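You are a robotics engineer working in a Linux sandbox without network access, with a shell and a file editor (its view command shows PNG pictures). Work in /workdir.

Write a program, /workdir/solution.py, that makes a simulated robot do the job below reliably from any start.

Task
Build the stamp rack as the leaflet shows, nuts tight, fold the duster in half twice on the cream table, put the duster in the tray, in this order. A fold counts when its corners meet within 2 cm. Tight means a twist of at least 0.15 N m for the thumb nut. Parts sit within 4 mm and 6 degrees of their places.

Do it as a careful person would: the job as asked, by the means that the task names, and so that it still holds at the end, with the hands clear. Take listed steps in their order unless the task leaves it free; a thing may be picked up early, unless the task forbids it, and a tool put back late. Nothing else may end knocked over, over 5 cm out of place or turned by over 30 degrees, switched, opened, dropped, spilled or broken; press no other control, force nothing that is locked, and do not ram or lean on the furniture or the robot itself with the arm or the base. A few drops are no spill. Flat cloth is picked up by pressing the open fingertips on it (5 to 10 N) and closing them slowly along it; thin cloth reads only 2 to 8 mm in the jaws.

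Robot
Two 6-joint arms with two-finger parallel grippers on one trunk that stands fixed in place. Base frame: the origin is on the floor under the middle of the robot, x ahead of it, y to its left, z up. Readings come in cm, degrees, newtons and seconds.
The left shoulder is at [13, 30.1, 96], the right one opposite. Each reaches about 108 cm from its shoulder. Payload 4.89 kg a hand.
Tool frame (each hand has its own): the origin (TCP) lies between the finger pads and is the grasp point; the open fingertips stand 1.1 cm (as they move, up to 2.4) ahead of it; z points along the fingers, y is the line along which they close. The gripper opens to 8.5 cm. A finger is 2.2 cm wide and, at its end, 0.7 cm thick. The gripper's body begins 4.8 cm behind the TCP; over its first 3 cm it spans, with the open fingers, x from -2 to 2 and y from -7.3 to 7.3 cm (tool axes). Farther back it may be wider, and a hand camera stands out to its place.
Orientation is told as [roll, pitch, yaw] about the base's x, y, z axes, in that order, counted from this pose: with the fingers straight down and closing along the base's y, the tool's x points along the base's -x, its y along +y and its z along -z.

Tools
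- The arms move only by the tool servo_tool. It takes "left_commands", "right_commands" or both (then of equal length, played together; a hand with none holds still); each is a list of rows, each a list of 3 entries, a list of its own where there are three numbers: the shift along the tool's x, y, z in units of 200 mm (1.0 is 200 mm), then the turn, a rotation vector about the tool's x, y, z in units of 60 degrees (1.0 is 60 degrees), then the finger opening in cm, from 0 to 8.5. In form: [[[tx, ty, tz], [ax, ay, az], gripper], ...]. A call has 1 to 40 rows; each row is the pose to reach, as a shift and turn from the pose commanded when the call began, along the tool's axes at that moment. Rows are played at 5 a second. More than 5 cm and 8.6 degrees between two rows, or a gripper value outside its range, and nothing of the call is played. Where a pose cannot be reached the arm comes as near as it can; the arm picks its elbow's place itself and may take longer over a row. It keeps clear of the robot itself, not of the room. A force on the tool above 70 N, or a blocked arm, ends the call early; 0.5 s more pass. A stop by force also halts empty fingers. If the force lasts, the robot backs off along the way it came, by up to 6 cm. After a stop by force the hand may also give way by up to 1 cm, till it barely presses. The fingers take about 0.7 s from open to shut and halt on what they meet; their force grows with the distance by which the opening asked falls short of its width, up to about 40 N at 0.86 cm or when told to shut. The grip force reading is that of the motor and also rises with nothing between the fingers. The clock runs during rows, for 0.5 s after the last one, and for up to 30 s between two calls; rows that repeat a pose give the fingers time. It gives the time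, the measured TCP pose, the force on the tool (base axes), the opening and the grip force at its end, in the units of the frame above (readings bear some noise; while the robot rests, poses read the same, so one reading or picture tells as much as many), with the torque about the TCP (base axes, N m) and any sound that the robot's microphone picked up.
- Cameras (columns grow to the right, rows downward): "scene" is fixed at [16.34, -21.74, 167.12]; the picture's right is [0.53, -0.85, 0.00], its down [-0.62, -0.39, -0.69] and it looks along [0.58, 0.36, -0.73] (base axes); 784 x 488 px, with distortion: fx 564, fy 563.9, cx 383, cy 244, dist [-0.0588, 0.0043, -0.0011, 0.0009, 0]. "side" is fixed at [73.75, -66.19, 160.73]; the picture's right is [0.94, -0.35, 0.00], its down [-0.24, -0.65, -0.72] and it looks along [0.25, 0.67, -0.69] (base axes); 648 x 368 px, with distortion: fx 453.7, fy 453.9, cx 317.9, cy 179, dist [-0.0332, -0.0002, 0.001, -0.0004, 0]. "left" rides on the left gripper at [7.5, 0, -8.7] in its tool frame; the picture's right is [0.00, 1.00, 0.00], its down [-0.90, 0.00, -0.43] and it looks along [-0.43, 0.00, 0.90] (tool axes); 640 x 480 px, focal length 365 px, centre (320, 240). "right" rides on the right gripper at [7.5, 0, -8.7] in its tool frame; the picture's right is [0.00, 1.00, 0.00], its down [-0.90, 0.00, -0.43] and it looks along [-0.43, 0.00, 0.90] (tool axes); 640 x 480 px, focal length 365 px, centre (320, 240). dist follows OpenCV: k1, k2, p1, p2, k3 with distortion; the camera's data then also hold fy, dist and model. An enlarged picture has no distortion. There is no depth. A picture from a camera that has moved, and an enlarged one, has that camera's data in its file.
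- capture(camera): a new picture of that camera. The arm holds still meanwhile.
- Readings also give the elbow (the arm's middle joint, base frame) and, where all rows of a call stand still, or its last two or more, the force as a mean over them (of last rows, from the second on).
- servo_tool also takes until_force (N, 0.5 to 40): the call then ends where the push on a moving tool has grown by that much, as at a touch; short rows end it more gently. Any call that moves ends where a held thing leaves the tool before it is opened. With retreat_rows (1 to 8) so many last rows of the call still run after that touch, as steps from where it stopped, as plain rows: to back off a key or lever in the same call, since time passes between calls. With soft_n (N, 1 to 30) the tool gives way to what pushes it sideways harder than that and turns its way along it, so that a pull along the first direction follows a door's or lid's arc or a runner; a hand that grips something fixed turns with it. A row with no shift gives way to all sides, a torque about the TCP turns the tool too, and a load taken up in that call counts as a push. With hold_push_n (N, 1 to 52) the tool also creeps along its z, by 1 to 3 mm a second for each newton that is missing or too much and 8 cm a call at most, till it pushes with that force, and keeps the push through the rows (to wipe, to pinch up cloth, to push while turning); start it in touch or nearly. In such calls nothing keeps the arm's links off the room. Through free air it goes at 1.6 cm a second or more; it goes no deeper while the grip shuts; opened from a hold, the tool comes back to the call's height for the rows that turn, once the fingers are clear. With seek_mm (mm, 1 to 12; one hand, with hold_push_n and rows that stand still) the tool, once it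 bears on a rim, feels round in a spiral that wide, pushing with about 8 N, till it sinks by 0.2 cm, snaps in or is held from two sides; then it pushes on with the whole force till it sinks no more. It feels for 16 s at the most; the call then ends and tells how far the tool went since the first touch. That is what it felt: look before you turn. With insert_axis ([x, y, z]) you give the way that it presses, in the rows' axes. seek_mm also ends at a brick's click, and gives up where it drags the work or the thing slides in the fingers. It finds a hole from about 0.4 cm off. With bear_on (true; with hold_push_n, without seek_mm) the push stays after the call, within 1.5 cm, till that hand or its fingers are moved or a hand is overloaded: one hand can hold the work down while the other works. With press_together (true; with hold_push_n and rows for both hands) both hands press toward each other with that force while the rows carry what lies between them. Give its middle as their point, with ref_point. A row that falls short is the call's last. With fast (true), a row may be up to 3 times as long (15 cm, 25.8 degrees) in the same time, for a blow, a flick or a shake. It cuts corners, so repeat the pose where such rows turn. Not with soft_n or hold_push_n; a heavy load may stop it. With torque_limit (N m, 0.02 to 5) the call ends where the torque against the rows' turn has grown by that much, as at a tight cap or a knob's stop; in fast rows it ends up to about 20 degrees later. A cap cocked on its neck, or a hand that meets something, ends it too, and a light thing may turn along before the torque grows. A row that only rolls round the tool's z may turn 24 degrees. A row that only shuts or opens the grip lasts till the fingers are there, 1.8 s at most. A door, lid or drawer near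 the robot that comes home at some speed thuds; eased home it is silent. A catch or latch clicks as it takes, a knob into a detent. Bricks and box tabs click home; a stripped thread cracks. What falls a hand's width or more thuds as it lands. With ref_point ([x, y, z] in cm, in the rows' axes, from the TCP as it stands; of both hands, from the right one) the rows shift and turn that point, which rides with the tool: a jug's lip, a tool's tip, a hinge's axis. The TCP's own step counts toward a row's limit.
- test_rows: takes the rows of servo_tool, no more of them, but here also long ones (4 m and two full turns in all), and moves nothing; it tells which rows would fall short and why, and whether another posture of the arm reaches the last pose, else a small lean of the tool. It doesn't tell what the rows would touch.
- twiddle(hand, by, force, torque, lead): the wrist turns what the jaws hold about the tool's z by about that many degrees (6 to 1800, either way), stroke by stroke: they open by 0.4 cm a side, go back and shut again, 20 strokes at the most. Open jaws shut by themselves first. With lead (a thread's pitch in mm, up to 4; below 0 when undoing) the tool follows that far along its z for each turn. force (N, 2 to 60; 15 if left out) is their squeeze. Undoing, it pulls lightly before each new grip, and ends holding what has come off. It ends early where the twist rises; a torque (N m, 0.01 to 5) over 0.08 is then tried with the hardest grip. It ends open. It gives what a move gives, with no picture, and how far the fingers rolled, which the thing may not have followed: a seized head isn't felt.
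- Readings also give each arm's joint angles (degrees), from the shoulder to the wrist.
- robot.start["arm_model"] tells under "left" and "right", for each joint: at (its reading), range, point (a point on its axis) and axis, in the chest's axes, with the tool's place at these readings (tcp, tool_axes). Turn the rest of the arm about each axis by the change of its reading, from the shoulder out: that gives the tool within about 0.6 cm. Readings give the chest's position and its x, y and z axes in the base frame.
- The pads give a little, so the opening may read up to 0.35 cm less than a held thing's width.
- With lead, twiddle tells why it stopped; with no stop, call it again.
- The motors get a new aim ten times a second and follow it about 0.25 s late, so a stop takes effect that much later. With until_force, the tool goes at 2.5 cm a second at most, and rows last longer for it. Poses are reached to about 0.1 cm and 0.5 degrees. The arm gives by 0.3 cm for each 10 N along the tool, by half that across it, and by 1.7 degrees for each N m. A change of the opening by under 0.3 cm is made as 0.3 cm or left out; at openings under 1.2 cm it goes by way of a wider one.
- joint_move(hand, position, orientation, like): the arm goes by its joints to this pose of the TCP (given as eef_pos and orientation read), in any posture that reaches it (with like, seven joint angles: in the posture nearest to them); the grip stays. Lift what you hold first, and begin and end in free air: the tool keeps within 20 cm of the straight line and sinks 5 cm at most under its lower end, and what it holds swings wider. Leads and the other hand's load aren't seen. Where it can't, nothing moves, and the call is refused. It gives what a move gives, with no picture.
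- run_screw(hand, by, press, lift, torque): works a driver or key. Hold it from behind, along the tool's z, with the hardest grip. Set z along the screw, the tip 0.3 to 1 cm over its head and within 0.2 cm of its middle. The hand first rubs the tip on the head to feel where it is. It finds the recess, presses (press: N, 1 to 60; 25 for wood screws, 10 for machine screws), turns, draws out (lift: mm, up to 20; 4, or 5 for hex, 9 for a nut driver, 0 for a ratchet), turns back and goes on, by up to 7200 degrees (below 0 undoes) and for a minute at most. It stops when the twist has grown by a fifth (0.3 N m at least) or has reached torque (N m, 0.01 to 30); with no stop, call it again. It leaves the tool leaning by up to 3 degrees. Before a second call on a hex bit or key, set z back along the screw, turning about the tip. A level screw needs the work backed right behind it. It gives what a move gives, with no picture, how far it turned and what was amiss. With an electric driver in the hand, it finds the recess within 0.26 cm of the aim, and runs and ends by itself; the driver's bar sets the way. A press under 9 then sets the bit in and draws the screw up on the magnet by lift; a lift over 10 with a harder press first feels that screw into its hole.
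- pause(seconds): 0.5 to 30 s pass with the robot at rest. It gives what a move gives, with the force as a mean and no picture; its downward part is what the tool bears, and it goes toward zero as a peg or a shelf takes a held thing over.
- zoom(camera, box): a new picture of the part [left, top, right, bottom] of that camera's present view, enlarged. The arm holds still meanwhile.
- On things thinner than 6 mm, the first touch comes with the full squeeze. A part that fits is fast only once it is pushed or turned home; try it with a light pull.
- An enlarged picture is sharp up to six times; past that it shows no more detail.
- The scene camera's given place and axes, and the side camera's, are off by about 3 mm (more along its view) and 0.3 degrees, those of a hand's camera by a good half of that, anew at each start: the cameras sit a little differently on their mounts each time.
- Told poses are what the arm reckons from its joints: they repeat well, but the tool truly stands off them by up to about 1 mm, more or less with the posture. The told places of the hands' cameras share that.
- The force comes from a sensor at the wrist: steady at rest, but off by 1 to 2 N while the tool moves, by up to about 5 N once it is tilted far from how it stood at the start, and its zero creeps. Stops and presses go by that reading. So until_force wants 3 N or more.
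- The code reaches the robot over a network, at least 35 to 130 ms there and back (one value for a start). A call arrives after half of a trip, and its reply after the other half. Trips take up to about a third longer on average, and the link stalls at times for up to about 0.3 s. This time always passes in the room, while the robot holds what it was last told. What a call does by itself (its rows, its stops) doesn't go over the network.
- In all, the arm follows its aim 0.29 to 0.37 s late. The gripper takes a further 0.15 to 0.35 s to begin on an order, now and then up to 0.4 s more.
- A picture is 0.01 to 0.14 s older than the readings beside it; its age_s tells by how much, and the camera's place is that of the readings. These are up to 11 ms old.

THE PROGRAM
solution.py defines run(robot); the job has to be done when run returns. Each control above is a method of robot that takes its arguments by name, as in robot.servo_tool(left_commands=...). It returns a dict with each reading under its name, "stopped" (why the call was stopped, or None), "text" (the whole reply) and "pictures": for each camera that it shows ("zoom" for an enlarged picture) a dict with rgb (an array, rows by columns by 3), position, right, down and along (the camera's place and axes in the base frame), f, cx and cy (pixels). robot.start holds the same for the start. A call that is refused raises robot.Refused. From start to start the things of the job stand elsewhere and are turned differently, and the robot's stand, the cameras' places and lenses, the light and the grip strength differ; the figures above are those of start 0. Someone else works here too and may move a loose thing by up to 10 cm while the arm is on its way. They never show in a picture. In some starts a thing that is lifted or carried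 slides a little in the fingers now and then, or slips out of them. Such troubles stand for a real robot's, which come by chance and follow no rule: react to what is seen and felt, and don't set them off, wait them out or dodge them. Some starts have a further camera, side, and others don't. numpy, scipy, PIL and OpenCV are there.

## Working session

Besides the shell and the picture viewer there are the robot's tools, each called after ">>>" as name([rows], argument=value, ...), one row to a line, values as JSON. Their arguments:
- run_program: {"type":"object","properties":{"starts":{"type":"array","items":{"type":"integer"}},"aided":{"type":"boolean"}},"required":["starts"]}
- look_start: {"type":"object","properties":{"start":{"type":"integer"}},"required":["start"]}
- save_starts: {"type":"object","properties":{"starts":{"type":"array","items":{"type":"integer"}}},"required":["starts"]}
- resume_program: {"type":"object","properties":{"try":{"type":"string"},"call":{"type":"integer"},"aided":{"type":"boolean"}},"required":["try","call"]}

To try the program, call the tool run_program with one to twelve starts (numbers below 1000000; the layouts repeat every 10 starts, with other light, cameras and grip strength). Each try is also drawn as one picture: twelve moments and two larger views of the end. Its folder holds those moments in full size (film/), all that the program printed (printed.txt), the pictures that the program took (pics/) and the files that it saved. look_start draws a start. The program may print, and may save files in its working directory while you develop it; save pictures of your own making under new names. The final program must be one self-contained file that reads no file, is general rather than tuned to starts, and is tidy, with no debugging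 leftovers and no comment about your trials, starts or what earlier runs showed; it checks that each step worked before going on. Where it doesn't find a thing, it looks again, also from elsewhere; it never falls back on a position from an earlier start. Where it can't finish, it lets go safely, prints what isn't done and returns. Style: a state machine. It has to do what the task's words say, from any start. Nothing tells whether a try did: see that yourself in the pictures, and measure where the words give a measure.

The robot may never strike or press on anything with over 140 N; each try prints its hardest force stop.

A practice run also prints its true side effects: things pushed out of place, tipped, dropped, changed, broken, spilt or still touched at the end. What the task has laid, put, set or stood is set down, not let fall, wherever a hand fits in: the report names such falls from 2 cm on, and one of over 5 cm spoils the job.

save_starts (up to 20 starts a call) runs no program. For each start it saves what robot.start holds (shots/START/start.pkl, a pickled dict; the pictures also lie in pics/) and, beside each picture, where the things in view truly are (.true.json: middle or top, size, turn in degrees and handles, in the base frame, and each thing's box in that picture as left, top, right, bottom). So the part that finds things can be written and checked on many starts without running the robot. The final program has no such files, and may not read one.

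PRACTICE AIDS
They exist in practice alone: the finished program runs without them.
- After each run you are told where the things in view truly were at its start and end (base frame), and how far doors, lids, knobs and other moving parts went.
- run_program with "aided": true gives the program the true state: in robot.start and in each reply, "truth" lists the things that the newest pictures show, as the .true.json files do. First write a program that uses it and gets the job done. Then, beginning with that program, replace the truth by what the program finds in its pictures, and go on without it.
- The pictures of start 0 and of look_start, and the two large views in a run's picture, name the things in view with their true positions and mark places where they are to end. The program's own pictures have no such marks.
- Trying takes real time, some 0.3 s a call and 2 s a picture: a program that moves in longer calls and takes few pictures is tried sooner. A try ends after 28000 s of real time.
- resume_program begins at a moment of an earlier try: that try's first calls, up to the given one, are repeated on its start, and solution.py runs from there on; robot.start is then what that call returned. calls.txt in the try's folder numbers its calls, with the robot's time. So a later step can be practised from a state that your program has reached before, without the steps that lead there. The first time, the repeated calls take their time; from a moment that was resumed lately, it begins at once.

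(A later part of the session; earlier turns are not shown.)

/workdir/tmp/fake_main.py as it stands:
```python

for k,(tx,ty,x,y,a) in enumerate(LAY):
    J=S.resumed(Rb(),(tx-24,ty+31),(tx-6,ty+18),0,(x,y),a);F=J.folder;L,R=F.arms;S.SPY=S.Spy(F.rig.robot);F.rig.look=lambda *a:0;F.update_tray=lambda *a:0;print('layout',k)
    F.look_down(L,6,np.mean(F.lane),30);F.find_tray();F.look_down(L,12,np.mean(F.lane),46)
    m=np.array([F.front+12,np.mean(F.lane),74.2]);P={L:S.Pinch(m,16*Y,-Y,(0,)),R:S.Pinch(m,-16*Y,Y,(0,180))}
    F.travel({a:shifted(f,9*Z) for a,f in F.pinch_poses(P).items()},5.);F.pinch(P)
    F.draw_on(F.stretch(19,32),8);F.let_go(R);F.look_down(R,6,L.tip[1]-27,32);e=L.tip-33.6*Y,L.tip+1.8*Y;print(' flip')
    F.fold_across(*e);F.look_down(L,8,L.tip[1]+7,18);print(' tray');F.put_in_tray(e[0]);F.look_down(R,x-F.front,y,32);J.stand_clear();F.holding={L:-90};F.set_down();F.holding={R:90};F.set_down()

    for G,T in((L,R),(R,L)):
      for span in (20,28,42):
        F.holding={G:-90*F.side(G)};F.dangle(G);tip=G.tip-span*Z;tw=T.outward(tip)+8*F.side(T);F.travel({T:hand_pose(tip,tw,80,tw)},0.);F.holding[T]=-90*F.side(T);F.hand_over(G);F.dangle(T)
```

```bash
cd /workdir && cat src/75_outline.py; cat dev_log.py dev_c.py dev_f.py dev_g.py dev_t.py seq.py
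```

```text
# ---------------------------------------------------------------- silhouettes

# inward: the direction that halves the angle; sharpness: by how much the outline turns right at the point.
Tip = namedtuple("Tip", "point inward angle sharpness")


def silhouette(view, colour, others=()):
    """The pixels round the largest thing of a colour, other parts of a like colour left out."""
    mask = (view.likeness(colour) > 0.5).astype(np.uint8) * view.clear
    for part in others:
        hull = view.project(apply(part.pose, part.shape.hull))
        cv2.fillConvexPoly(mask, cv2.convexHull(hull.round().astype(np.int32)), 0)
    mask = cv2.morphologyEx(mask, cv2.MORPH_CLOSE, np.ones((3, 3), np.uint8))
    contours = cv2.findContours(mask, cv2.RETR_EXTERNAL, cv2.CHAIN_APPROX_NONE)[0]
    contour = max(contours, key=cv2.contourArea, default=None)
    if contour is None or cv2.contourArea(contour) < 600:
        raise Setback(f"nothing large and {colour} is in sight")
    return np.r_[contour[:, 0], contour[:1, 0]]


def lowest_point(views, colour, guess):
    """The lowest point of a thing that hangs before the cameras; the guess fills in what they cannot tell."""
    weight = np.diag([1e-3, 1e-3, 0.0])
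    total = weight @ guess
    for view in views:
        rays = unit(view.rays(silhouette(view, colour)))
        ray = unit(rays[rays[:, 2] < rays[:, 2].min() + 0.006].mean(0))
        off_ray = np.eye(3) - np.outer(ray, ray)
        weight, total = weight + off_ray, total + off_ray @ view.eye
    return np.linalg.solve(weight, total)


class Outline:
    """The silhouette of the largest thing of a colour in a view, laid onto a level plane."""

    PITCH = 0.1

    def __init__(self, view, colour, z, others=()):
        ring = view.onto(silhouette(view, colour, others), z)
        run = np.r_[0, np.cumsum(norm(np.diff(ring, axis=0)))]
        ring = np.column_stack([np.interp(np.arange(0, run[-1], self.PITCH), run, column) for column in ring.T])
        self.points = gaussian_filter1d(ring, 1.0, axis=0, mode="wrap")
        self.free = pick_pixels(cv2.erode(view.clear, np.ones((7, 7), np.uint8)), view.project(self.points)) > 0
        self.polygon = self.points[:, :2].astype(np.float32)
        self.area = cv2.contourArea(self.polygon)
        (x, y), sides, angle = cv2.minAreaRect(self.polygon)
        self.length, self.width = max(sides), min(sides)
        self.frame = level((x, y, z), wrap(angle + 90 * (sides[0] > sides[1]), 180))

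    def depth(self, point):
        """How far inside the silhouette a point is (below zero: outside)."""
        return cv2.pointPolygonTest(self.polygon, (float(point[0]), float(point[1])), True)

    def legs(self, length):
        return [unit(np.roll(self.points, side * round(length / self.PITCH), 0) - self.points) for side in (1, -1)]

    @cached_property
    def tips(self):
        """The places where the outline comes to a point."""
        wide, close = (np.degrees(np.arccos(np.clip((a * b).sum(1), -1, 1))) for a, b in map(self.legs, (2.5, 0.7)))
        inward, blunt = unit(sum(self.legs(4.0))), wide + 0.5 * close
        peaks = np.flatnonzero((blunt == -maximum_filter1d(-blunt, 41, mode="wrap")) & (wide < 150) & self.free)
        return [Tip(self.points[k], inward[k], wide[k], 180 - close[k])
                for k in peaks if self.depth(self.points[k] + inward[k]) > 0]

    def tip_near(self, point, within):
        tips = [tip for tip in self.tips if norm((tip.point - point)[:2]) < within]
        if not tips:
            raise Setback("the duster's corner is no longer where it was")
        return min(tips, key=lambda tip: norm((tip.point - point)[:2]) + tip.angle / 40)

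    def corner_pairs(self, shortest, longest, bluntest=122):
        """The pairs of roughly square tips that are so far apart, the left one first."""
        corners = sorted((tip for tip in self.tips if 62 < tip.angle < bluntest), key=lambda tip: -tip.point[1])
        return [(a, b) for a, b in itertools.combinations(corners, 2) if shortest < norm(a.point - b.point) < longest]

    def bend(self, a, b):
        """Where the outline between two tips is farthest from the straight line, and how far that is."""
        first, last = sorted(np.argmin(norm(self.points - tip.point)) for tip in (a, b))
        arc = min(self.points[first:last + 1], np.r_[self.points[last:], self.points[:first + 1]], key=len)
        distances = segment_distance(arc, a.point, b.point)
        return arc[distances.argmax()], distances.max()

    def across(self, a, b):
        """The direction that leads squarely from the line between two tips into the silhouette."""
        normal = unit(cross(Z, b.point - a.point))
        return normal * np.sign(normal @ (self.frame[:3, 3] - a.point))


def hem_strength(view, start, direction):
    """How clearly the edge of a layer of cloth shows on the layer under it, from a point in about a direction."""
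    along, aside = np.arange(0.6, 7, 0.05)[:, None, None], np.arange(-1.2, 1.21, 0.04)[:, None]
    strengths = []
    for angle in bearing(direction) + np.arange(-15, 16, 2):
        points = start + along * heading(angle) + aside * heading(angle + 90)
        profile = np.log(pick_pixels(view.image[..., 0], view.project(points)) + 0.02).mean(0)
        strengths.append(np.abs(gaussian_filter1d(profile, 1.5) - gaussian_filter1d(profile, 6))[18:-18].max())
    return max(strengths)


def table_edge(view, guess):
    """How far ahead of the robot the table's top begins; the guess is a point near that edge."""
    xs, ys = np.meshgrid(guess[0] + np.arange(-11, 11, 0.05), guess[1] + np.arange(-25, 25, 0.5), indexing="ij")
    points = np.stack([xs, ys, np.full(xs.shape, TABLE)], -1)
    brightness = np.log(pick_pixels(view.image, view.project(points)).min(-1) + 0.1)
    steps = np.median(gaussian_filter1d(brightness, 3, axis=0, order=1) * view.shows(points - X), axis=1)
    return xs[steps.argmax(), 0]


def find_square(view, colour, side, guess, within):
    """The level pose of a square thing near a guessed one, and the share of it that shows."""
    steps = np.arange(-within - side / 2, within + side / 2, side / 63)
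    local = np.stack([*np.meshgrid(steps, steps), np.zeros((len(steps),) * 2)], -1)
    found = []
    for angle in range(-45, 45, 3):
        frame = guess @ level((0, 0, 0), angle)
        points = apply(frame, local)
        votes = view.shows(points) * (view.colour_at(colour, points) - view.colour_at("table", points))
        scores = cv2.blur(votes, (63, 63), borderType=cv2.BORDER_CONSTANT) - norm(local) / 1000 - abs(angle) / 5000
        found.append((pose(points.reshape(-1, 3)[scores.argmax()], frame[:3, :3]), scores.max()))
    return max(found, key=lambda entry: entry[1])
import pickle, traceback, time as _time, builtins as _bi
np.set_printoptions(suppress=True, precision=2, linewidth=200)
NAMES={'base':'stamp rack base','pad':'small ink pad','post':'rack post','bar':'slotted bar','stamp':'round stamp','nut':'thumb nut','knob':'stamp knob'}
class Stop(BaseException): pass
_TXT=[];_BRIEF=[]
class Spy:
    def __init__(s, robot): s.r=robot; s.truth=robot.start.get('truth'); s.clock=robot.start.get('clock',0); s.calls=0; s.pics=0; s.log=[]; s.limit=1e9; s.wall=1e9; s.t0=_time.time()
    def __getattr__(s, name):
        f=getattr(s.r,name)
        if name not in ('servo_tool','capture','zoom','pause','joint_move','twiddle'): return f
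        def g(**k):
            if s.clock>s.limit or _time.time()-s.t0>s.wall: raise Stop()
            o=f(**k); s.calls+=1; s.clock=o.get('clock',s.clock)
            if name in('capture','zoom'): s.truth=o.get('truth'); s.pics+=1
            for l in o['text'].splitlines():
                if 'so far' in l: continue
                if 'heard' in l or 'hand out of' in l or 'left the' in l or '70 N' in l or 'block' in l: say('!!',l[:200])
            return o
        return g
SPY=None
def _fmt(a): return f'{a:.2f}' if isinstance(a,(float,np.floating)) else str(a)
def say(*a): _TXT.append(' '.join([f'[{SPY.calls} {SPY.clock:.0f}s]',*map(_fmt,a)]))
def print(*a): say('>>',*a);_BRIEF.append(_TXT[-1][:110])
def _note(self,label,part,*a): say(label,getattr(part,'name',part),*a)
def _err(p):
    T=[t for t in SPY.truth or [] if t['name']==NAMES.get(p.kind)]
    if not T or p.pose is None: return ''
    t=min(T,key=lambda t:norm(p.middle-t['centre']))
    return f"err {p.middle-t['centre']} tilt {p.tilt:.0f}/{t['tilt']}"+('' if p.kind in('nut','knob') else f" yaw {wrap(p.yaw-90-t['yaw']):.1f}")
def _pack(v): return dict(jpg=cv2.imencode('.jpg',v.rgb,[1,96,cv2.IMWRITE_JPEG_SAMPLING_FACTOR,cv2.IMWRITE_JPEG_SAMPLING_FACTOR_444])[1].tobytes(),**{k:getattr(v,k) for k in('tool','opening','eye','axes','focal','centre','white')})
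def _show(self,label,views,part=None,*a):
    B=self.bench
    SPY.log.append(dict(label=label,call=SPY.calls,views=[_pack(v) for v in views],poses=[None if p.pose is None else p.pose.copy() for p in B.parts],fitted=[p.fitted for p in B.parts],part=None if part is None else B.parts.index(part),truth=SPY.truth,heaps=B.heaps))
    n=len(SPY.log)-1
    if part is None: say(f'#{n}',label,' '.join(f"{p.name}:{'MISSING' if p.pose is None else f'{p.middle.round(1)}/{p.tilt:.0f}'}" for p in B.parts if not p.fitted))
    else: say(f'#{n}',label,part.name,part.middle,_err(part) or f'tilt {part.tilt:.0f}',*a)
Handler.note=_note;Handler.show=_show
_run=run
def main(robot): _run(robot)
def run(robot):
    global SPY
    SPY=Spy(robot)
    try: main(SPY)
    except Stop: print('LIMIT')
    except Exception: _TXT.append(traceback.format_exc());_BRIEF.append(_TXT[-1][-400:])
    pickle.dump(SPY.log,open('log.pkl','wb'))
    print('END real',round(_time.time()-SPY.t0),'pics',SPY.pics)
    open('log.txt','w').write('\n'.join(_TXT)+'\n')
    _bi.print('\n'.join(_BRIEF[-9:]))
def TD():
    return next((t for t in SPY.truth or [] if t['name']=='duster'),None)
def _draw(self,view,o):
    t=TD();SPY.log.append(dict(label='cloth',call=SPY.calls,views=[_pack(view)],outline=None if o is None else o.points[::2],tips=[] if o is None else [tuple(x) for x in o.tips],truth=t))
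    say(f'#{len(SPY.log)-1}','-' if o is None else f'area {o.area:.0f} {o.length:.1f}x{o.width:.1f}',t and (t['own_corners'],t['lies_open']))
ClothHandler.draw=_draw;ClothHandler.note=lambda self,*a: say(*a)
ClothHandler.snap=lambda F,size: snap(F,np.mean([a.position for a in F.holding],0)-Z*size/5,size)
def setup(robot):
    J=Job(robot);rig=J.rig;b=J.builder
    J.prepare()
    b.travel(hand_pose((68,56,TABLE+30)),WIDE);v=rig.look(rig.left);b.bench.search(b.bench.board,[v]);m=b.bench.board.middle
    b.travel(hand_pose(at_height(m,TABLE+30)+(4,-13,0)),WIDE);v=rig.look(rig.left);b.bench.search(b.bench.base,[v])
    n=0
    for t in list(SPY.truth):
        if t['name'] in('round stamp','thumb nut','stamp knob') and t['centre'][1]<m[1]-12.5:
            c=np.array(t['centre']);z=max(t['foot_top_z'][1]-1.3,74.3)+2.3;up=hand_pose(at_height(c,95),90 if c[1]>m[1]-16 else 0);dn=shifted(up,Z*(z-95));far=hand_pose((m[0]-8+4*n,m[1]+24,95));n+=1
            rig.glide(rig.left,[up,dn],grip=5.,rest=2);rig.set_grip(rig.left,0);rig.glide(rig.left,[up,far,shifted(far,Z*(z+1-95))],4.9);rig.set_grip(rig.left,5.);rig.glide(rig.left,[far],4.9)
    for i in (1,2,3,4,5,9,10,11):
        p=b.candidates(PLACES[i])[0];p.pose=b.target(PLACES[i]);p.fitted=True
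    say('STATE',b.bench.board.pose[:3,3].tolist(),b.bench.base.pose[:3,3].tolist(),b.bench.base.yaw)
    return J
def scene(F):
    p=F.rig.robot.capture(camera='scene')['pictures']['scene'];t=TD()
    SPY.log.append(dict(label='scene',jpg=cv2.imencode('.jpg',p['rgb'][...,::-1])[1].tobytes(),cam={k:v for k,v in p.items() if k!='rgb'},truth=t));say(f'#{len(SPY.log)-1} scene',t and t['own_corners'])
def resumed(robot,board,base,yaw,tray,tyaw):
    J=Job(robot);b=J.builder;B=b.bench
    B.board.pose=level((*board,TABLE),0);B.base.pose=level((*base,TABLE),yaw)
    for i in (1,2,3,4,5,9,10,11):
        p=b.candidates(PLACES[i])[0];p.pose=b.target(PLACES[i]);p.fitted=True
    F=J.folder;F.tray.pose=level((*tray,TABLE),tyaw);B.fixtures=[F.tray];F.front=58.5 if board[0]<77 else 63.5;J.leave_rack();J.fallback=J.set_duster_down
    for a in F.arms:
        if a.opening<1.5: a.grip=0.;F.holding[a]=lean_and_yaw(a.aim)[1]
    return J
_CAM={}
def snap(F,centre,size=50,cam='scene'):
    r=F.rig.robot
    if cam not in _CAM: _CAM[cam]=r.capture(camera=cam)['pictures'][cam]
    c=_CAM[cam];P=np.array([c['right'],c['down'],c['along']])@(np.array(centre)-c['position']);u=P[:2]/P[2]*c['f']+(c['cx'],c['cy']);h=size/2*c['f']/P[2]
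    H,W=c['rgb'].shape[:2];u=np.clip(u,h,(W-h,H-h))
    p=r.zoom(camera=cam,box=[int(v) for v in (*(u-h),*(u+h))])['pictures']['zoom'];t=TD()
    SPY.log.append(dict(label='snap',jpg=cv2.imencode('.jpg',p['rgb'][...,::-1])[1].tobytes(),cam={k:v for k,v in p.items() if k!='rgb'},truth=t));say(f'#{len(SPY.log)-1} snap',t and (t['own_corners'],t['centre']))

def gaps():
    if not TD(): return ''
    c=np.array(TD()['own_corners']);return np.sort([norm(a-b) for a,b in itertools.combinations(c,2)]).round(1)
def rep(l,o): print(l,f'{o.area:.0f} {o.length:.1f}x{o.width:.1f}',gaps())
HANGS=[]
def _probe(F):
    if not SPY.r.start.get('truth'): return
    a=next(iter(F.holding));F.rig.robot.capture(camera='scene');t=TD()
    HANGS.append(t and np.sort(norm(np.array(t['own_corners'])-a.tip)).round().astype(int).tolist());say('hang',a.side,HANGS[-1])
    if t: c=np.array(t['own_corners']);say('inhand',apply(inverse(a.pose),c[norm(c-a.tip).argmin()])-Z*fingertip(0))
ClothHandler.probe=_probe
def cz(): return np.array(TD()['own_corners']).round(1).tolist()
def near(F,arm,p,h=16):
    F.travel({arm:hand_pose(at_height(p,TABLE+h))},WIDE);return F.outline(F.rig.look(arm))
def r92(robot): return resumed(robot,(74.5,54.92),(95.04,41.56),-0.39,(77.4,-13.88),-51.47)
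Folder.report=lambda s,l,o:rep(l,o);Job.trace=lambda s,n:say('==',n)
def main(robot):
    SPY.wall=3600
    _run(robot)
def _watch(F,arms):
    if len(arms)<2: return
    for a in arms:
        F.draw(F.rig.look(a),None)
    t=TD()
    if t: c=np.array(t['own_corners']);say('rel',*[(c[norm(c-a.tip).argmin()]-at_height(a.tip,74)).round(1) for a in F.arms])
ClothHandler.watch=_watch
def main(robot):
    SPY.wall=1500
    J=setup(robot);b=J.builder;B=b.bench;ch=b.site()@inverse(B.base.pose)
    for p in B.known():
        if p is not B.board: p.pose=ch@p.pose
    J.leave_rack();J.run(J.measure_table)
def main(robot):
    J=resumed(robot,(74.548,65.12),(93.5,52.5),0,(76.53,-5.2),21);F=J.folder;F.front=58.6;left,right=F.arms
    F.slip_off(right, 1.7, (-4, 0, 0),(-8,0,4))
    F.slip_off(left, 2.0, (3, 0, 0.3), (4, 0, 6))
    J.ends=F.look_at_packet();J.stow()
import sys,re,glob
for f in sorted(glob.glob(f'runs/{sys.argv[1]}*/log.txt')):
    out=[];on=False
    for l in open(f):
        l=l.rstrip();t=l.split('] ',1)[-1]
        if 'measure_table' in l: on=True
        if not on: continue
        if t.startswith('hang'): m=re.findall(r'\d+',t);out.append(t.split()[1][0].upper()+'('+','.join(m)+')')
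        elif t.startswith('caught'): a=t.split();out.append(f'{float(a[2]):.0f}' if float(a[1])>.048 else 'miss')
        elif t.startswith('taut'): out.append('T'+t.split()[1][:4])
        elif t.startswith('hems'): a=t.split();out.append('J' if float(a[2])>float(a[1]) else 'notJ')
        elif t.startswith('>> view'): out.append('\n  '+l.split(']')[0]+'] '+' '.join(t.split()[1:4]))
        elif t.startswith('>>'): out.append('|'+t[3:].split('[')[0][:60]+'|')
    print(f.split('/')[1],' '.join(out))
```

```bash
cd /workdir && python3 seq.py 047 2>&1 | cut -c1-900 | head -60; grep -n "out of reach\|would meet\|blocked" runs/047_start171/log.txt | cut -c1-260 | head -30
```

```text
047_start160 
  [344 582s] view 0 270 L(3,20,30,36) 35 R(1,15,32,37) 37 T42.0 J T34.8 
  [403 714s] view 24 847 |smoothed 24 848 35.7x25.0 | T32.1 |strip 410 35.8x12.9 | |packet 221 17.8x13.5 | |fold_twice: the folded duster is out of shape (17.8 by 13.5 | 
  [453 819s] view 0 227 L(18,19,20,20) 20 R(1,2,31,32) 31 T35.2 L(1,2,26,27) 26 R(0,14,30,36) 35 T41.7 J T33.3 
  [541 1017s] view 22 684 T32.5 |strip 424 36.2x12.4 | |packet 216 17.8x12.8 | |tray 212 17.8x12.7 | |The job is done.| |END real 1832 pics 165|
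047_start161 
  [428 712s] view 0 235 |lift_duster: the duster is not in the fingers| 
  [439 737s] view 0 234 L(3,14,15,22) 20 R(2,16,31,36) 36 T41.9 J T34.0 
  [494 863s] view 22 681 T32.1 |strip 425 36.1x12.6 | |packet 215 17.7x12.8 | |tray 212 17.6x12.8 | |The job is done.| |END real 1360 pics 162|
047_start162 
  [399 645s] view 0 241 L(4,17,18,24) 24 R(1,19,31,37) miss R(1,17,31,38) 37 T41.9 J T33.7 
  [470 790s] view 24 844 |smoothed 24 843 35.5x24.8 | T31.9 |strip 421 37.0x12.2 | |fold_once: the folded duster is out of shape (37.0 by 12.2 c| 
  [505 872s] view 0 156 L(4,7,24,28) 28 R(1,14,28,36) miss R(1,14,29,36) 35 T41.9 notJ L(3,18,30,37) 36 R(1,22,29,39) 39 |catch_corner: the duster is not in the fingers| 
  [598 1057s] view 0 181 L(2,3,4,21) 20 R(3,19,22,31) 31 L(1,20,29,38) 37 T42.0 J T33.4 
  [670 1206s] view 24 834 |smoothed 24 838 35.2x24.8 | T32.2 |strip 416 36.2x12.4 | |packet 226 17.6x13.6 | |fold_twice: the folded duster is out of shape (17.6 by 13.6 | 
  [722 1314s] view 0 224 L(16,17,20,20) 20 R(1,21,30,38) 38 T41.9 J T34.2 
  [781 1441s] view 24 835 |smoothed 24 836 35.3x24.4 | T31.8 |strip 410 36.3x12.3 | |packet 225 18.2x12.9 | |tray 202 18.1x13.0 | |stow: the folded duster is out of shape (18.1 by 13.0 cm)| 
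  [846 1571s] view 0 200 |inspect_duster: the hand cannot get at any tip of the duster| 
  [851 1580s] view 0 199 L(2,2,2,20) 20 R(3,17,20,29) 28 L(1,20,28,38) 37 T41.9 J T33.7 
  [925 1733s] view 24 836 |smoothed 24 836 35.3x24.6 | T32.0 |strip 419 36.4x12.5 | |packet 234 17.6x13.9 | |fold_twice: the folded duster is out of shape (17.6 by 13.9 | 
  [975 1834s] view 0 224 L(14,16,16,18) 20 R(4,12,33,36) miss R(4,12,33,36) miss R(4,13,33,36) miss R(4,12,33,36) 34 T36.9 |catch_corner: the duster does not hang by a corner| 
  [1055 1979s] view 0 203 L(9,9,32,32) 32 R(4,14,33,38) 38 |LIMIT| |END real 3601 pics 298|
047_start163 
  [430 703s] view 0 284 L(4,14,19,20) miss L(4,14,19,20) 19 R(5,14,34,39) 38 T42.0 J T34.9 
  [501 847s] view 24 848 |smooth: the hand stopped on its way (stopped in row 3 (left | 
  [515 875s] view 24 847 |smoothed 24 849 35.5x24.7 | T32.2 |strip 420 36.0x12.4 | |packet 223 17.9x13.2 | |tray 215 17.6x12.7 | |The job is done.| |END real 1409 pics 177|
047_start164 
  [508 837s] view 0 267 L(5,15,18,25) 24 R(3,18,28,37) 37 T41.9 notJ L(3,18,30,37) 36 R(1,15,32,39) 38 T41.9 J T35.0 
  [607 1057s] view 24 854 |smoothed 24 856 35.7x24.8 | T32.8 |strip 408 35.8x12.3 | |packet 232 18.2x13.7 | |fold_twice: the folded duster is out of shape (18.2 by 13.7 | 
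  [655 1164s] view 0 226 L(1,1,34,35) 36 R(2,7,26,29) 29 L(0,15,31,37) 36 T41.9 T34.1 
  [723 1315s] view 22 711 T32.7 |strip 420 36.8x12.5 | |packet 207 17.8x12.4 | |tray 202 18.1x12.0 | |stow: the folded duster is out of shape (18.1 by 12.0 cm)| 
  [780 1437s] view 0 194 |inspect_duster: the hand cannot get at any tip of the duster| 
  [789 1450s] view 0 195 |inspect_duster: the hand cannot get at any tip of the duster| 
  [796 1461s] view 0 195 |inspect_duster: the hand cannot get at any tip of the duster| 
  [801 1470s] view 0 194 |inspect_duster: the hand cannot get at any tip of the duster| 
  [808 1482s] view 0 195 |inspect_duster: the hand cannot get at any tip of the duster| 
  [813 1491s] view 0 195 |inspect_duster: the hand cannot get at any tip of the duster| 
  [820 1502s] view 0 195 |inspect_duster: the hand cannot get at any tip of the duster| 
  [825 1512s] view 0 194 |inspect_duster: the hand cannot get at any tip of the duster| 
  [832 1523s] view 0 195 |inspect_duster: the hand cannot get at any tip of the duster| 
  [837 1532s] view 0 194 |inspect_duster: the hand cannot get at any tip of the duster| 
  [844 1544s] view 0 195 |inspect_duster: the hand cannot get at any tip of the duster| 
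  [853 1556s] view 0 195 |inspect_duster: the hand cannot get at any tip of the duster| 
  [860 1567s] view 0 195 |inspect_duster: the hand cannot get at any tip of the duster| 
  [865 1577s] view 0 195 |inspect_duster: the hand cannot get at any tip of the duster| 
  [872 1588s] view 0 195 |inspect_duster: the hand cannot get at any tip of the duster| 
  [877 1597s] view 0 195 |inspect_duster: the hand cannot get at any tip of the duster| 
  [884 1608s] view 0 195 |inspect_duster: the hand cannot get at any tip of the duster| 
  [889 1618s] view 0 195 |inspect_duster: the hand cannot get at any tip of the duster| 
  [896 1629s] view 0 195 |inspect_duster: the hand cannot get at any tip of the duster| 
  [901 1638s] view 0 195 |inspect_duster: the hand cannot get at any tip of the duster| 
  [908 1650s] view 0 195 |inspect_duster: the hand cannot get at any tip of the duster| 
  [913 1659s] view 0 195 |inspect_duster: the hand cannot get at any tip of the duster| 
  [920 1670s] view 0 195 |inspect_duster: the hand cannot get at any tip of the duster| 
  [929 1683s] view 0 195 |inspect_duster: the hand cannot get at any tip of the duster| 
  [936 1694s] view 0 194 |inspect_duster: the hand cannot get at any tip of the duster| 
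  [945 1707s] view 0 194 |inspect_duster: the hand cannot get at any tip of the duster| 
  [952 1718s] view 0 195 |inspect_duster: the hand cannot get at any tip of the duster| 
  [961 1731s] view 0 195 |inspect_duster: the hand cannot get at any tip of the duster| |Not done: fold the duster twice, put the duster in the tray.| |END real 2301 pics 307|
047_start165 
333:[462 775s] !! left hand out of reach, approached as far as the arm can: row 1 (row 1: joint 3 at its end (1 is at the shoulder); short by 1.7 cm and 0.0 degrees)
343:[473 794s] !! left hand out of reach, approached as far as the arm can: row 15 (row 15: the arm would meet the other arm; short by 2.4 cm and 0.0 degrees)
344:[475 797s] >> lift_duster: the hand stopped on its way (out of reach)
366:[498 840s] !! left hand out of reach, approached as far as the arm can: row 14 (row 14: the arm would meet the other arm; short by 2.8 cm and 0.0 degrees)
367:[500 843s] >> lift_duster: the hand stopped on its way (out of reach)
512:[653 1161s] !! right hand out of reach, approached as far as the arm can: row 3 (row 3: the arm would meet the other arm; short by 2.4 cm and 0.0 degrees)
513:[655 1164s] >> fold_twice: the hand stopped on its way (out of reach)
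748:[897 1689s] !! right hand out of reach, approached as far as the arm can: row 2 (row 2: the arm would meet the other arm; short by 0.8 cm and 0.0 degrees)
749:[899 1691s] !! right hand out of reach, approached as far as the arm can: row 1 (row 1: the arm would meet the other arm; short by 0.6 cm and 0.0 degrees)
750:[899 1691s] >> fold_twice: the hand stopped on its way (out of reach)
752:[900 1692s] !! left hand out of reach, approached as far as the arm can: row 1 (row 1: the arm would meet the other arm; short by 3.0 cm and 0.0 degrees)
753:[901 1693s] !! right hand out of reach, approached as far as the arm can: row 1 (row 1: the arm would meet the other arm; short by 3.0 cm and 0.0 degrees)
754:[902 1694s] !! right hand out of reach, approached as far as the arm can: row 1 (row 1: the arm would meet the other arm; short by 2.0 cm and 0.0 degrees)
755:[903 1695s] !! left hand out of reach, approached as far as the arm can: row 2 (row 2: the arm would meet the other arm; short by 1.0 cm and 0.0 degrees)
756:[904 1696s] >> set_duster_down: the hand stopped on its way (out of reach)
758:[905 1696s] !! left hand out of reach, approached as far as the arm can: row 1 (row 1: the arm would meet the other arm; short by 2.8 cm and 0.0 degrees)
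759:[906 1697s] !! right hand out of reach, approached as far as the arm can: row 1 (row 1: the arm would meet the other arm; short by 3.0 cm and 0.0 degrees)
760:[907 1698s] !! right hand out of reach, approached as far as the arm can: row 1 (row 1: the arm would meet the other arm; short by 2.0 cm and 0.0 degrees)
761:[908 1699s] !! left hand out of reach, approached as far as the arm can: row 2 (row 2: the arm would meet the other arm; short by 2.2 cm and 0.0 degrees)
762:[909 1700s] >> set_duster_down: the hand stopped on its way (out of reach)
764:[910 1701s] !! left hand out of reach, approached as far as the arm can: row 1 (row 1: the arm would meet the other arm; short by 2.8 cm and 0.0 degrees)
765:[911 1702s] !! right hand out of reach, approached as far as the arm can: row 1 (row 1: the arm would meet the other arm; short by 3.0 cm and 0.0 degrees)
766:[912 1702s] !! left hand out of reach, approached as far as the arm can: row 1 (row 1: the arm would meet the other arm; short by 3.2 cm and 0.0 degrees)
767:[912 1702s] !! right hand out of reach, approached as far as the arm can: row 1 (row 1: the arm would meet the other arm; short by 4.2 cm and 0.0 degrees)
768:[914 1704s] >> set_duster_down: the hand stopped on its way (out of reach)
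770:[915 1705s] !! left hand out of reach, approached as far as the arm can: row 1 (row 1: the arm would meet the other arm; short by 3.0 cm and 0.0 degrees)
771:[916 1706s] !! right hand out of reach, approached as far as the arm can: row 1 (row 1: the arm would meet the other arm; short by 2.9 cm and 0.0 degrees)
772:[917 1706s] !! left hand out of reach, approached as far as the arm can: row 1 (row 1: the arm would meet the other arm; short by 3.2 cm and 0.0 degrees)
773:[917 1706s] !! right hand out of reach, approached as far as the arm can: row 1 (row 1: the arm would meet the other arm; short by 4.2 cm and 0.0 degrees)
774:[919 1708s] >> set_duster_down: the hand stopped on its way (out of reach)
```

```bash
cd /workdir && sed -n 325,372p runs/047_start171/log.txt | cut -c1-230; sed -n 500,516p runs/047_start171/log.txt | cut -c1-230; ls runs/047_start171; sed -n '470,476p;649,656p' runs/047_start171/calls.txt | cut -c1-400; cat tmp/fake.py
```

```text
[456 759s] carry left 0.65 [ 0.6 -0.9 -1.1] 
[457 765s] caught 0.16 20.27
[458 766s] carry left 0.65 [ 0.3 -0.9 -0.7] right 0.16 [ 1.1 -0.7 -0.2] 
[460 770s] carry right 0.16 [ 1.3 -0.9 -0.3] 
[460 770s] == catch_corner
[461 774s] carry right 0.0 [ 1.7 -0.3  0.7] 
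[461 774s] >> catch_corner: the duster is not in the fingers
[461 774s] == set_duster_down
[462 775s] !! left hand out of reach, approached as far as the arm can: row 1 (row 1: joint 3 at its end (1 is at the shoulder); short by 1.7 cm and 0.0 degrees)
[464 781s] == find_tray
[466 784s] tray [ 81.91 -15.74  76.  ] 6.00 0.63
[466 784s] #99 - ([[73.1, -14.3, 75.6], [82.3, -17.7, 74.5], [71.2, -13.9, 74.5], [72.3, -5.8, 74.5]], 0.22)
[466 784s] == inspect_duster
[468 787s] #100 area 177 18.6x13.5 ([[73.1, -14.3, 75.6], [82.3, -17.7, 74.5], [71.2, -13.9, 74.5], [72.3, -5.8, 74.5]], 0.22)
[470 788s] #101 area 155 16.8x13.6 ([[73.1, -14.3, 75.6], [82.3, -17.7, 74.5], [71.2, -13.9, 74.5], [72.3, -5.8, 74.5]], 0.22)
[472 790s] #102 area 186 20.0x13.4 ([[73.1, -14.3, 75.6], [82.3, -17.7, 74.5], [71.2, -13.9, 74.5], [72.3, -5.8, 74.5]], 0.22)
[472 790s] >> view 0 186 20.0x13.4 [ 2.2  8.2  8.6  9.9 11.7 15.5]
[472 790s] == lift_duster
[473 794s] !! left hand out of reach, approached as far as the arm can: row 15 (row 15: the arm would meet the other arm; short by 2.4 cm and 0.0 degrees)
[475 797s] >> lift_duster: the hand stopped on its way (out of reach)
[475 797s] == set_duster_down
[478 806s] == find_tray
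[480 809s] tray [ 81.91 -15.74  76.  ] 6.00 0.63
[480 809s] #103 - ([[73.1, -14.3, 75.6], [82.3, -17.7, 74.5], [71.2, -13.9, 74.5], [72.3, -5.8, 74.5]], 0.22)
[480 809s] == inspect_duster
[482 812s] #104 area 163 17.1x13.6 ([[73.1, -14.3, 75.6], [82.3, -17.7, 74.5], [71.2, -13.9, 74.5], [72.3, -5.8, 74.5]], 0.22)
[484 814s] #105 area 186 19.9x13.5 ([[73.1, -14.3, 75.6], [82.3, -17.7, 74.5], [71.2, -13.9, 74.5], [72.3, -5.8, 74.5]], 0.22)
[484 814s] >> view 0 186 19.9x13.5 [ 2.2  8.2  8.6  9.9 11.7 15.5]
[484 814s] == lift_duster
[486 818s] #106 area 69 10.0x8.6 ([[73.1, -14.3, 75.6], [82.3, -17.7, 74.5], [71.2, -13.9, 74.5], [72.3, -5.8, 74.5]], 0.22)
[486 818s] >> lift_duster: the duster's corner is no longer where it was
[486 818s] == set_duster_down
[489 827s] == find_tray
[491 830s] tray [ 81.91 -15.74  76.  ] 6.00 0.63
[491 830s] #107 - ([[73.1, -14.3, 75.6], [82.3, -17.7, 74.5], [71.2, -13.9, 74.5], [72.3, -5.8, 74.5]], 0.22)
[491 830s] == inspect_duster
[493 833s] #108 area 179 18.8x13.5 ([[73.1, -14.3, 75.6], [82.3, -17.7, 74.5], [71.2, -13.9, 74.5], [72.3, -5.8, 74.5]], 0.22)
[495 834s] #109 area 159 17.0x13.6 ([[73.1, -14.3, 75.6], [82.3, -17.7, 74.5], [71.2, -13.9, 74.5], [72.3, -5.8, 74.5]], 0.22)
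[497 836s] #110 area 186 19.9x13.5 ([[73.1, -14.3, 75.6], [82.3, -17.7, 74.5], [71.2, -13.9, 74.5], [72.3, -5.8, 74.5]], 0.22)
[497 836s] >> view 0 186 19.9x13.5 [ 2.2  8.2  8.6  9.9 11.7 15.5]
[497 836s] == lift_duster
[498 840s] !! left hand out of reach, approached as far as the arm can: row 14 (row 14: the arm would meet the other arm; short by 2.8 cm and 0.0 degrees)
[500 843s] >> lift_duster: the hand stopped on its way (out of reach)
[500 843s] == set_duster_down
[502 850s] == find_tray
[504 853s] tray [ 81.91 -15.74  76.  ] 6.00 0.63
[504 853s] #111 - ([[73.1, -14.3, 75.6], [82.3, -17.7, 74.5], [71.2, -13.9, 74.5], [72.3, -5.8, 74.5]], 0.22)
[504 853s] == inspect_duster
[638 1133s] >> strip 415 36.3x12.3 [ 1.   1.3 34.1 35.  35.3 36.2]
[638 1133s] ends [-0.66 -0.9 ] [36.12]
[638 1133s] == fold_twice
[640 1140s] carry left 0.27 [-0.3 -0.5  0. ] 
[641 1140s] #144 - ([[63.3, 41.7, 74.2], [62.8, 6.7, 74.5], [63.2, 5.5, 74.1], [62.8, 40.8, 74.1]], 0.5)
[643 1143s] clamped 10 0.27 [ 3.6 -0.6  4.3]
[644 1143s] #145 - ([[62.9, 41.4, 74.6], [62.9, 6.8, 74.5], [63.3, 5.5, 74.1], [62.7, 40.6, 74.8]], 0.5)
[646 1151s] carry left 0.27 [-1.   1.5  0.6] right 0.24 [-0.3 -1.   1. ] 
[647 1152s] carry left 0.27 [-0.8  1.3  1. ] right 0.24 [-0.4 -0.9  1.1] 
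[648 1152s] #146 - ([[63.4, 6.3, 76.0], [62.7, 5.4, 74.4], [63.0, 4.4, 74.1], [63.1, 6.6, 76.2]], 0.27)
[650 1156s] carry left 0.27 [-0.6  1.3  1.2] 
[652 1159s] carry 
[653 1161s] !! right hand out of reach, approached as far as the arm can: row 3 (row 3: the arm would meet the other arm; short by 2.4 cm and 0.0 degrees)
[655 1164s] >> fold_twice: the hand stopped on its way (out of reach)
[655 1164s] == set_duster_down
[657 1170s] == find_tray
[659 1173s] tray [ 86.89 -10.97  76.  ] -15.00 0.85
calls.txt
film
film.png
log.pkl
log.txt
pics
printed.txt
solution.py
470 788.5 s capture
471 790.1 s servo_tool
472 790.2 s capture
473 794.5 s servo_tool
474 796.2 s servo_tool
475 797.4 s servo_tool
476 799.4 s servo_tool
649 1154.0 s servo_tool
650 1156.0 s servo_tool
651 1157.2 s servo_tool
652 1159.3 s servo_tool
653 1161.1 s servo_tool
654 1162.3 s servo_tool
655 1163.5 s servo_tool
656 1165.6 s servo_tool
# kinematic fake robot: checks rows and flow with canned pictures
import sys;sys.path.insert(0,'/workdir')
import solution as S, numpy as np, pickle
from dev import *
class Rb:
    class Refused(Exception): pass
    start=ST0
    def __init__(s): s.p={'left':LEFT.pose,'right':RIGHT.pose};s.g={'left':8.5,'right':8.5}
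    def servo_tool(s,**k):
        r=dict(ST0,stopped=None,text='')
        for side in s.p:
            p0=last=s.p[side]
            for t,a,g in k.get(side+'_commands',[]):
                p=p0@pose(np.array(t)*20,turn(np.array(a)*60));assert norm(p[:3,3]-last[:3,3])<=(15 if k.get('fast') else 5) and norm(turn_vector(last[:3,:3].T@p[:3,:3]))<8.6 and 0<=g<=8.5
                if not (LEFT if side=='left' else RIGHT).reaches(p,-.3): print('unreach',side,p[:3,3])
                last=p;s.g[side]=g
            s.p[side]=last;r[side+'_eef_pos']=last[:3,3];r[side+'_orientation']=Rotation.from_matrix(last[:3,:3]@DOWN).as_euler('xyz',degrees=True);r[side+'_opening']=max(s.g[side],.5)
        return r


S.TD=lambda:None;S.print=lambda *a:0;S.ClothHandler.draw=lambda *a:0;S.ClothHandler.probe=lambda *a:0
LAY=[(98.5,29,82.2,-10,-65),(103.5,24,81.7,-15.4,-84),(98.5,24,77.7,-13.8,-51),(103.5,19,85.1,-16.9,-79),(103.5,19,86.6,-19.5,-107),(98.5,19,78.1,-20.2,-84),(98.5,24,78.1,-15.1,-103),(98.5,29,80,-9.5,-87),(98.5,34,76.2,-5.1,-70),(98.5,24,81.6,-14.4,-73)]
exec(open('tmp/fake_main.py').read())
```

```bash
cd /workdir && cat src/50_plan.py | sed -n 1,150p; cat src/10_geom.py | sed -n 1,109p
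```

```text
# ---------------------------------------------------------------- grips and paths

# frame: the tool's pose in the part's frame as the fingers close; held: the same once they have squared the part.
Grasp = namedtuple("Grasp", "frame held width yaw slant cant cost levelling")
Plan = namedtuple("Plan", "part grasp opening target cost")

ACROSS, QUARTERS, ALL_ROUND = (90, -90), (0, 90, -90, 180), range(0, 360, 15)
# Where a part may be gripped: the point between the pads, the width there, how far the
# fingertips pass that point, and the hand's yaws. The first of each list is preferred.
GRIPS = {
    "base": [((0, y, 1.9), 7.0, 0.9, ACROSS) for y in (0, -4, 4, -7, 7)],
    "pad": [((0, 0, 1.3), 4.6, 0.35, ACROSS), ((0, 0, 1.3), 7.2, 0.3, (0, 180)),
            ((0, -1.8, 1.3), 4.6, 0.35, ACROSS), ((0, 1.8, 1.3), 4.6, 0.35, ACROSS)],
    "post": [((0, 0, 8.0), 1.6, 2.0, QUARTERS), ((0, 0, 5.5), 1.6, 0.15, QUARTERS),
             ((0, 0, 8.0), 1.6, 0.15, QUARTERS), ((0, 0, 2.5), 1.6, 0.15, QUARTERS)],
    "bar": [((-0.2, y, 0.3), 4.0, depth, ACROSS) for depth in (0.8, 0.15) for y in (2.5, -2.5)],
    "nut": [((0, 0, 0.8), 2.45, depth, ALL_ROUND) for depth in (0.48, 0.25)],
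    "stamp": [((0, 0, 4.93), 2.2, 0.68, ALL_ROUND), ((0, 0, 1.1), 3.2, 0.55, ALL_ROUND)],
    "knob": [((0, 0, 1.45), 2.6, depth, ALL_ROUND) for depth in (0.85, 0.35)],
}
# A round part that lies on its side may also be gripped end to end, over this length.
LENGTHS = {"nut": 1.4, "stamp": PEG_TOP, "knob": 2.2}
# The gap on each side between pad and part, and the room round the hand: from easy to tight.
LEEWAYS = ((1.1, 0.7), (0.7, 0.35), (0.4, 0.12))


@lru_cache(maxsize=None)
def grasps_of(kind):
    """All the tool poses, in the part's frame, that grip a kind of part."""
    grips = [(anchor, width, depth, [(yaw, turn(Z * yaw)) for yaw in yaws])
             for anchor, width, depth, yaws in GRIPS[kind]]
    if kind in LENGTHS:
        grips.append((Z * LENGTHS[kind] / 2, LENGTHS[kind], 0.55,
                      [(yaw, turn(Z * yaw) @ turn(X * side)) for yaw in ACROSS for side in ACROSS]))
    grasps = []
    for rank, (anchor, width, depth, turns) in enumerate(grips):
        for (yaw, rotation), slant in itertools.product(turns, [*range(-180, 180, 10), -65, -55, -5, 5, 55, 65]):
            sides = (0.0,) if abs(slant) <= 20 else (0.0, -0.5, 0.5)
            cants = (0, -4, 4, -7, 7, -10, 10) if kind in ("base", "pad", "bar") else (0,)
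            for side, cant in itertools.product(sides, cants):
                frame, held = (pose(anchor, rotation @ turn(Y * slant) @ turn(X * angle) @ DOWN)
                               @ pose((side, 0, depth - fingertip(width))) for angle in (cant, 0))
                cost = 4 * rank + 8 * abs(side) + 2 * abs(cant)
                grasps.append(Grasp(frame, held, width, yaw, slant, cant, cost, rotation.T))
    return grasps


class Space:
    """The obstacles on the table as points, for testing poses of the hand and its load."""

    def __init__(self, bench, *without):
        self.parts = bench.known(*without)
        heaps = bench.heaps
        for part in filter(lambda part: part and part.round and part.pose is not None, without):
            heaps = heaps[norm(heaps - part.middle) > part.shape.radius + 3.5]
        clouds = [part.cloud for part in self.parts + bench.fixtures] + [heaps + Z * up for up in (-1.0, 0.5, 2.0)]
        self.points = np.concatenate(clouds)
        self.points = self.points[self.points[:, 2] > TABLE + 0.15]
        self.points = self.points[np.argsort(self.points[:, 2])]
        self.far = bench.limits[1][0]

    def hits(self, frame, boxes):
        """Whether any obstacle lies in one of the boxes, which are given in the frame."""
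        low, high = boxes[:, 0], boxes[:, 1]
        lowest = frame[2, 3] + np.minimum(low * frame[2, :3], high * frame[2, :3]).sum(1).min()
        points = apply(inverse(frame), self.points[np.searchsorted(self.points[:, 2], lowest):])
        points = points[((points > low.min(0)) & (points < high.max(0))).all(1)][:, None]
        return ((points > low) & (points < high)).all(2).any()

    def admits_hand(self, arm, frame, opening, room, under=0.1):
        """Whether the hand fits at a pose, with some room round it and under its fingertips."""
        boxes = hand_boxes(round(opening, 1)).copy()
        margins = np.tile([room, room, under], (len(boxes), 1))
        margins[4:] += 0.3
        margins[-1] += 0.5
        lows = frame[2, 3] + np.minimum(boxes[:, 0] * frame[2, :3], boxes[:, 1] * frame[2, :3]).sum(1)
        fars = frame[0, 3] + np.maximum(boxes[:, 0] * frame[0, :3], boxes[:, 1] * frame[0, :3]).sum(1)
        if (lows < TABLE + margins[:, 2]).any() or (fars > self.far + 0.25 * (lows - TABLE)).any():
            return False
        if self.hits(frame, boxes + np.stack([-margins, margins], 1)):
            return False
        if frame[2, 2] > -0.8:
            joints = arm.posture(frame).joints
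            return joints[:, 2].min() > TABLE + 7 and all(
                segment_distance(self.points[::5], a, b).min() > 6.5 for a, b in zip(joints, joints[1:]))
        return True

    def admits_part(self, part, frame, room):
        """Whether a part's bounding box, grown by some room, is free at a pose."""
        hull = part.shape.hull
        return not self.hits(frame, np.array([[hull.min(0) - room, hull.max(0) + room]]))

    def covers(self, part):
        """Whether another loose part lies on the part or over it."""
        back = inverse(part.pose)
        return any(part.shape.hides(apply(back, other.cloud), apply(back, part.middle - 999 * Z), -0.2).sum() > 3
                   for other in self.parts if other.kind not in ("board", "base") and not other.fitted
                   and norm(other.middle - part.middle) < other.shape.radius + part.shape.radius)


class Planner:
    """Chooses grips, places to put things down, and paths."""

    def __init__(self, bench, arm):
        self.bench, self.arm = bench, arm

    def strain(self, frame):
        """How awkward a pose of the hand is; None if the arm cannot take it."""
        posture = self.arm.posture(frame)
        if posture.spare < 0 or posture.joints[:, 1].max() > self.bench.limits[1][1] + 8:
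            return None
        sideways = frame[:3, 2] @ heading(posture.pan + 90)
        lean, camera_low = angle_between(frame[:3, 2], -Z), max(-frame[2, 0], 0)
        return (abs(posture.roll) / 25 + max(1.5 - posture.spare, 0) * 3 + (lean / 20) ** 2
                + 25 * camera_low ** 2 + 12 * sideways ** 2 + 40 * abs(frame[2, 1]))

    def leeway(self, space, frame, width):
        """The index of the easiest of LEEWAYS with which the hand gets to a pose, or None."""
        if not space.admits_hand(self.arm, frame, width + 0.5, 0.0):
            return None
        way = [frame] + [shifted(frame, by) for by in (-2 * frame[:3, 2], -5 * frame[:3, 2], 3 * Z)]
        for index, (gap, room) in enumerate(LEEWAYS):
            if all(space.admits_hand(self.arm, at, min(width + 2 * gap, WIDE), room) for at in way):
                return index
        return None

    def picks(self, part, grasps):
        """The grasps that the arm can take on a part as it lies, with their costs."""
        for grasp in grasps:
            frame = part.pose @ grasp.frame
            if frame[2, 2] < -0.38 and abs(frame[2, 1]) < 0.4 and (strain := self.strain(frame)) is not None:
                if not grasp.cant or not self.arm.reaches(part.pose @ grasp.held, 0.5):
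                    yield grasp.cost + strain, grasp

    @staticmethod
    def clears_itself(part, grasp):
        """Whether the pads alone touch the part."""
        boxes = hand_boxes(round(grasp.width + 0.2, 1))
        points = apply(inverse(grasp.held), part.shape.cloud)[:, None]
        return not ((points > boxes[:, 0]) & (points < boxes[:, 1])).all(2).any()

    def best(self, part, options, targets_for, *without):
        """The cheapest plan among (cost, grasp) options; targets_for gives a grasp's (cost, pose) targets."""
        space, best, tried = Space(self.bench, part, *without), None, 0
        if space.covers(part):
            return None
        for cost, grasp in sorted(options, key=lambda option: option[0]):
            if (best and cost >= best.cost) or tried >= (12 if best else 40):
                break
            tight = self.leeway(space, part.pose @ grasp.frame, grasp.width)
# ---------------------------------------------------------------- geometry

def norm(v):
    return np.linalg.norm(v, axis=-1)


def unit(v):
    v = np.asarray(v, float)
    return v / np.maximum(norm(v), 1e-9)[..., None]


def wrap(angle, period=360.0):
    return (angle + period / 2) % period - period / 2


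def bearing(v):
    return math.degrees(math.atan2(v[1], v[0]))


def heading(angle):
    return np.array([math.cos(math.radians(angle)), math.sin(math.radians(angle)), 0.0])


def angle_between(a, b):
    return math.degrees(math.acos(min(1.0, max(-1.0, unit(a) @ unit(b)))))


def cross(a, b):
    return np.array([a[1] * b[2] - a[2] * b[1], a[2] * b[0] - a[0] * b[2], a[0] * b[1] - a[1] * b[0]])


def turn(vector):
    """The rotation matrix of a rotation vector in degrees."""
    return cv2.Rodrigues(np.radians(np.asarray(vector, float)))[0]


def turn_vector(rotation):
    return Rotation.from_matrix(rotation).as_rotvec(degrees=True)


def swing(a, b):
    """The shortest rotation vector that takes direction a to direction b."""
    axis = cross(a, b)
    if norm(axis) < 1e-6:
        axis = cross(a, X if abs(a[0]) < 0.9 else Y)
    return unit(axis) * angle_between(a, b)


def pose(position, rotation=None):
    result = np.eye(4)
    result[:3, 3] = position
    if rotation is not None:
        result[:3, :3] = rotation
    return result


def level(position, yaw=0.0):
    return pose(position, turn(Z * yaw))


def inverse(frame):
    return pose(-frame[:3, :3].T @ frame[:3, 3], frame[:3, :3].T)


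def apply(frame, points):
    return np.asarray(points, float) @ frame[:3, :3].T + frame[:3, 3]


def shifted(frame, by):
    return pose(frame[:3, 3] + by, frame[:3, :3])


def at_height(point, z):
    return np.array([point[0], point[1], z], float)


def hand_pose(position, yaw=0.0, lean=0.0, toward=0.0):
    """Fingers down and turned by yaw, then leant so that they point toward a bearing."""
    return pose(position, turn(heading(toward - 90) * lean) @ turn(Z * yaw) @ DOWN)


def lean_and_yaw(frame):
    """Split a tool's orientation into its lean (a rotation vector) and its yaw."""
    lean = swing(-Z, frame[:3, 2])
    return lean, bearing(-(turn(-lean) @ frame[:3, 0]))


def box_corners(low, high):
    return np.array(list(itertools.product(*zip(low, high))), float)


def rectangle(depth, width, middle=(0.0, 0.0)):
    return np.array([(-1, -1), (1, -1), (1, 1), (-1, 1)]) * (depth / 2, width / 2) + middle


def circle(radius, middle=(0.0, 0.0), count=16):
    angles = np.arange(count) * 2 * np.pi / count
    return np.c_[np.cos(angles), np.sin(angles)] * radius + middle


def stations(length, pitch):
    """Evenly spread fractions along a length, about one for each pitch."""
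    count = max(1, round(length / pitch))
    return (np.arange(count) + 0.5) / count


def segment_distance(points, a, b):
    share = np.clip((points - a) @ (b - a) / max((b - a) @ (b - a), 1e-9), 0, 1)
    return norm(points - a - share[..., None] * (b - a))
```

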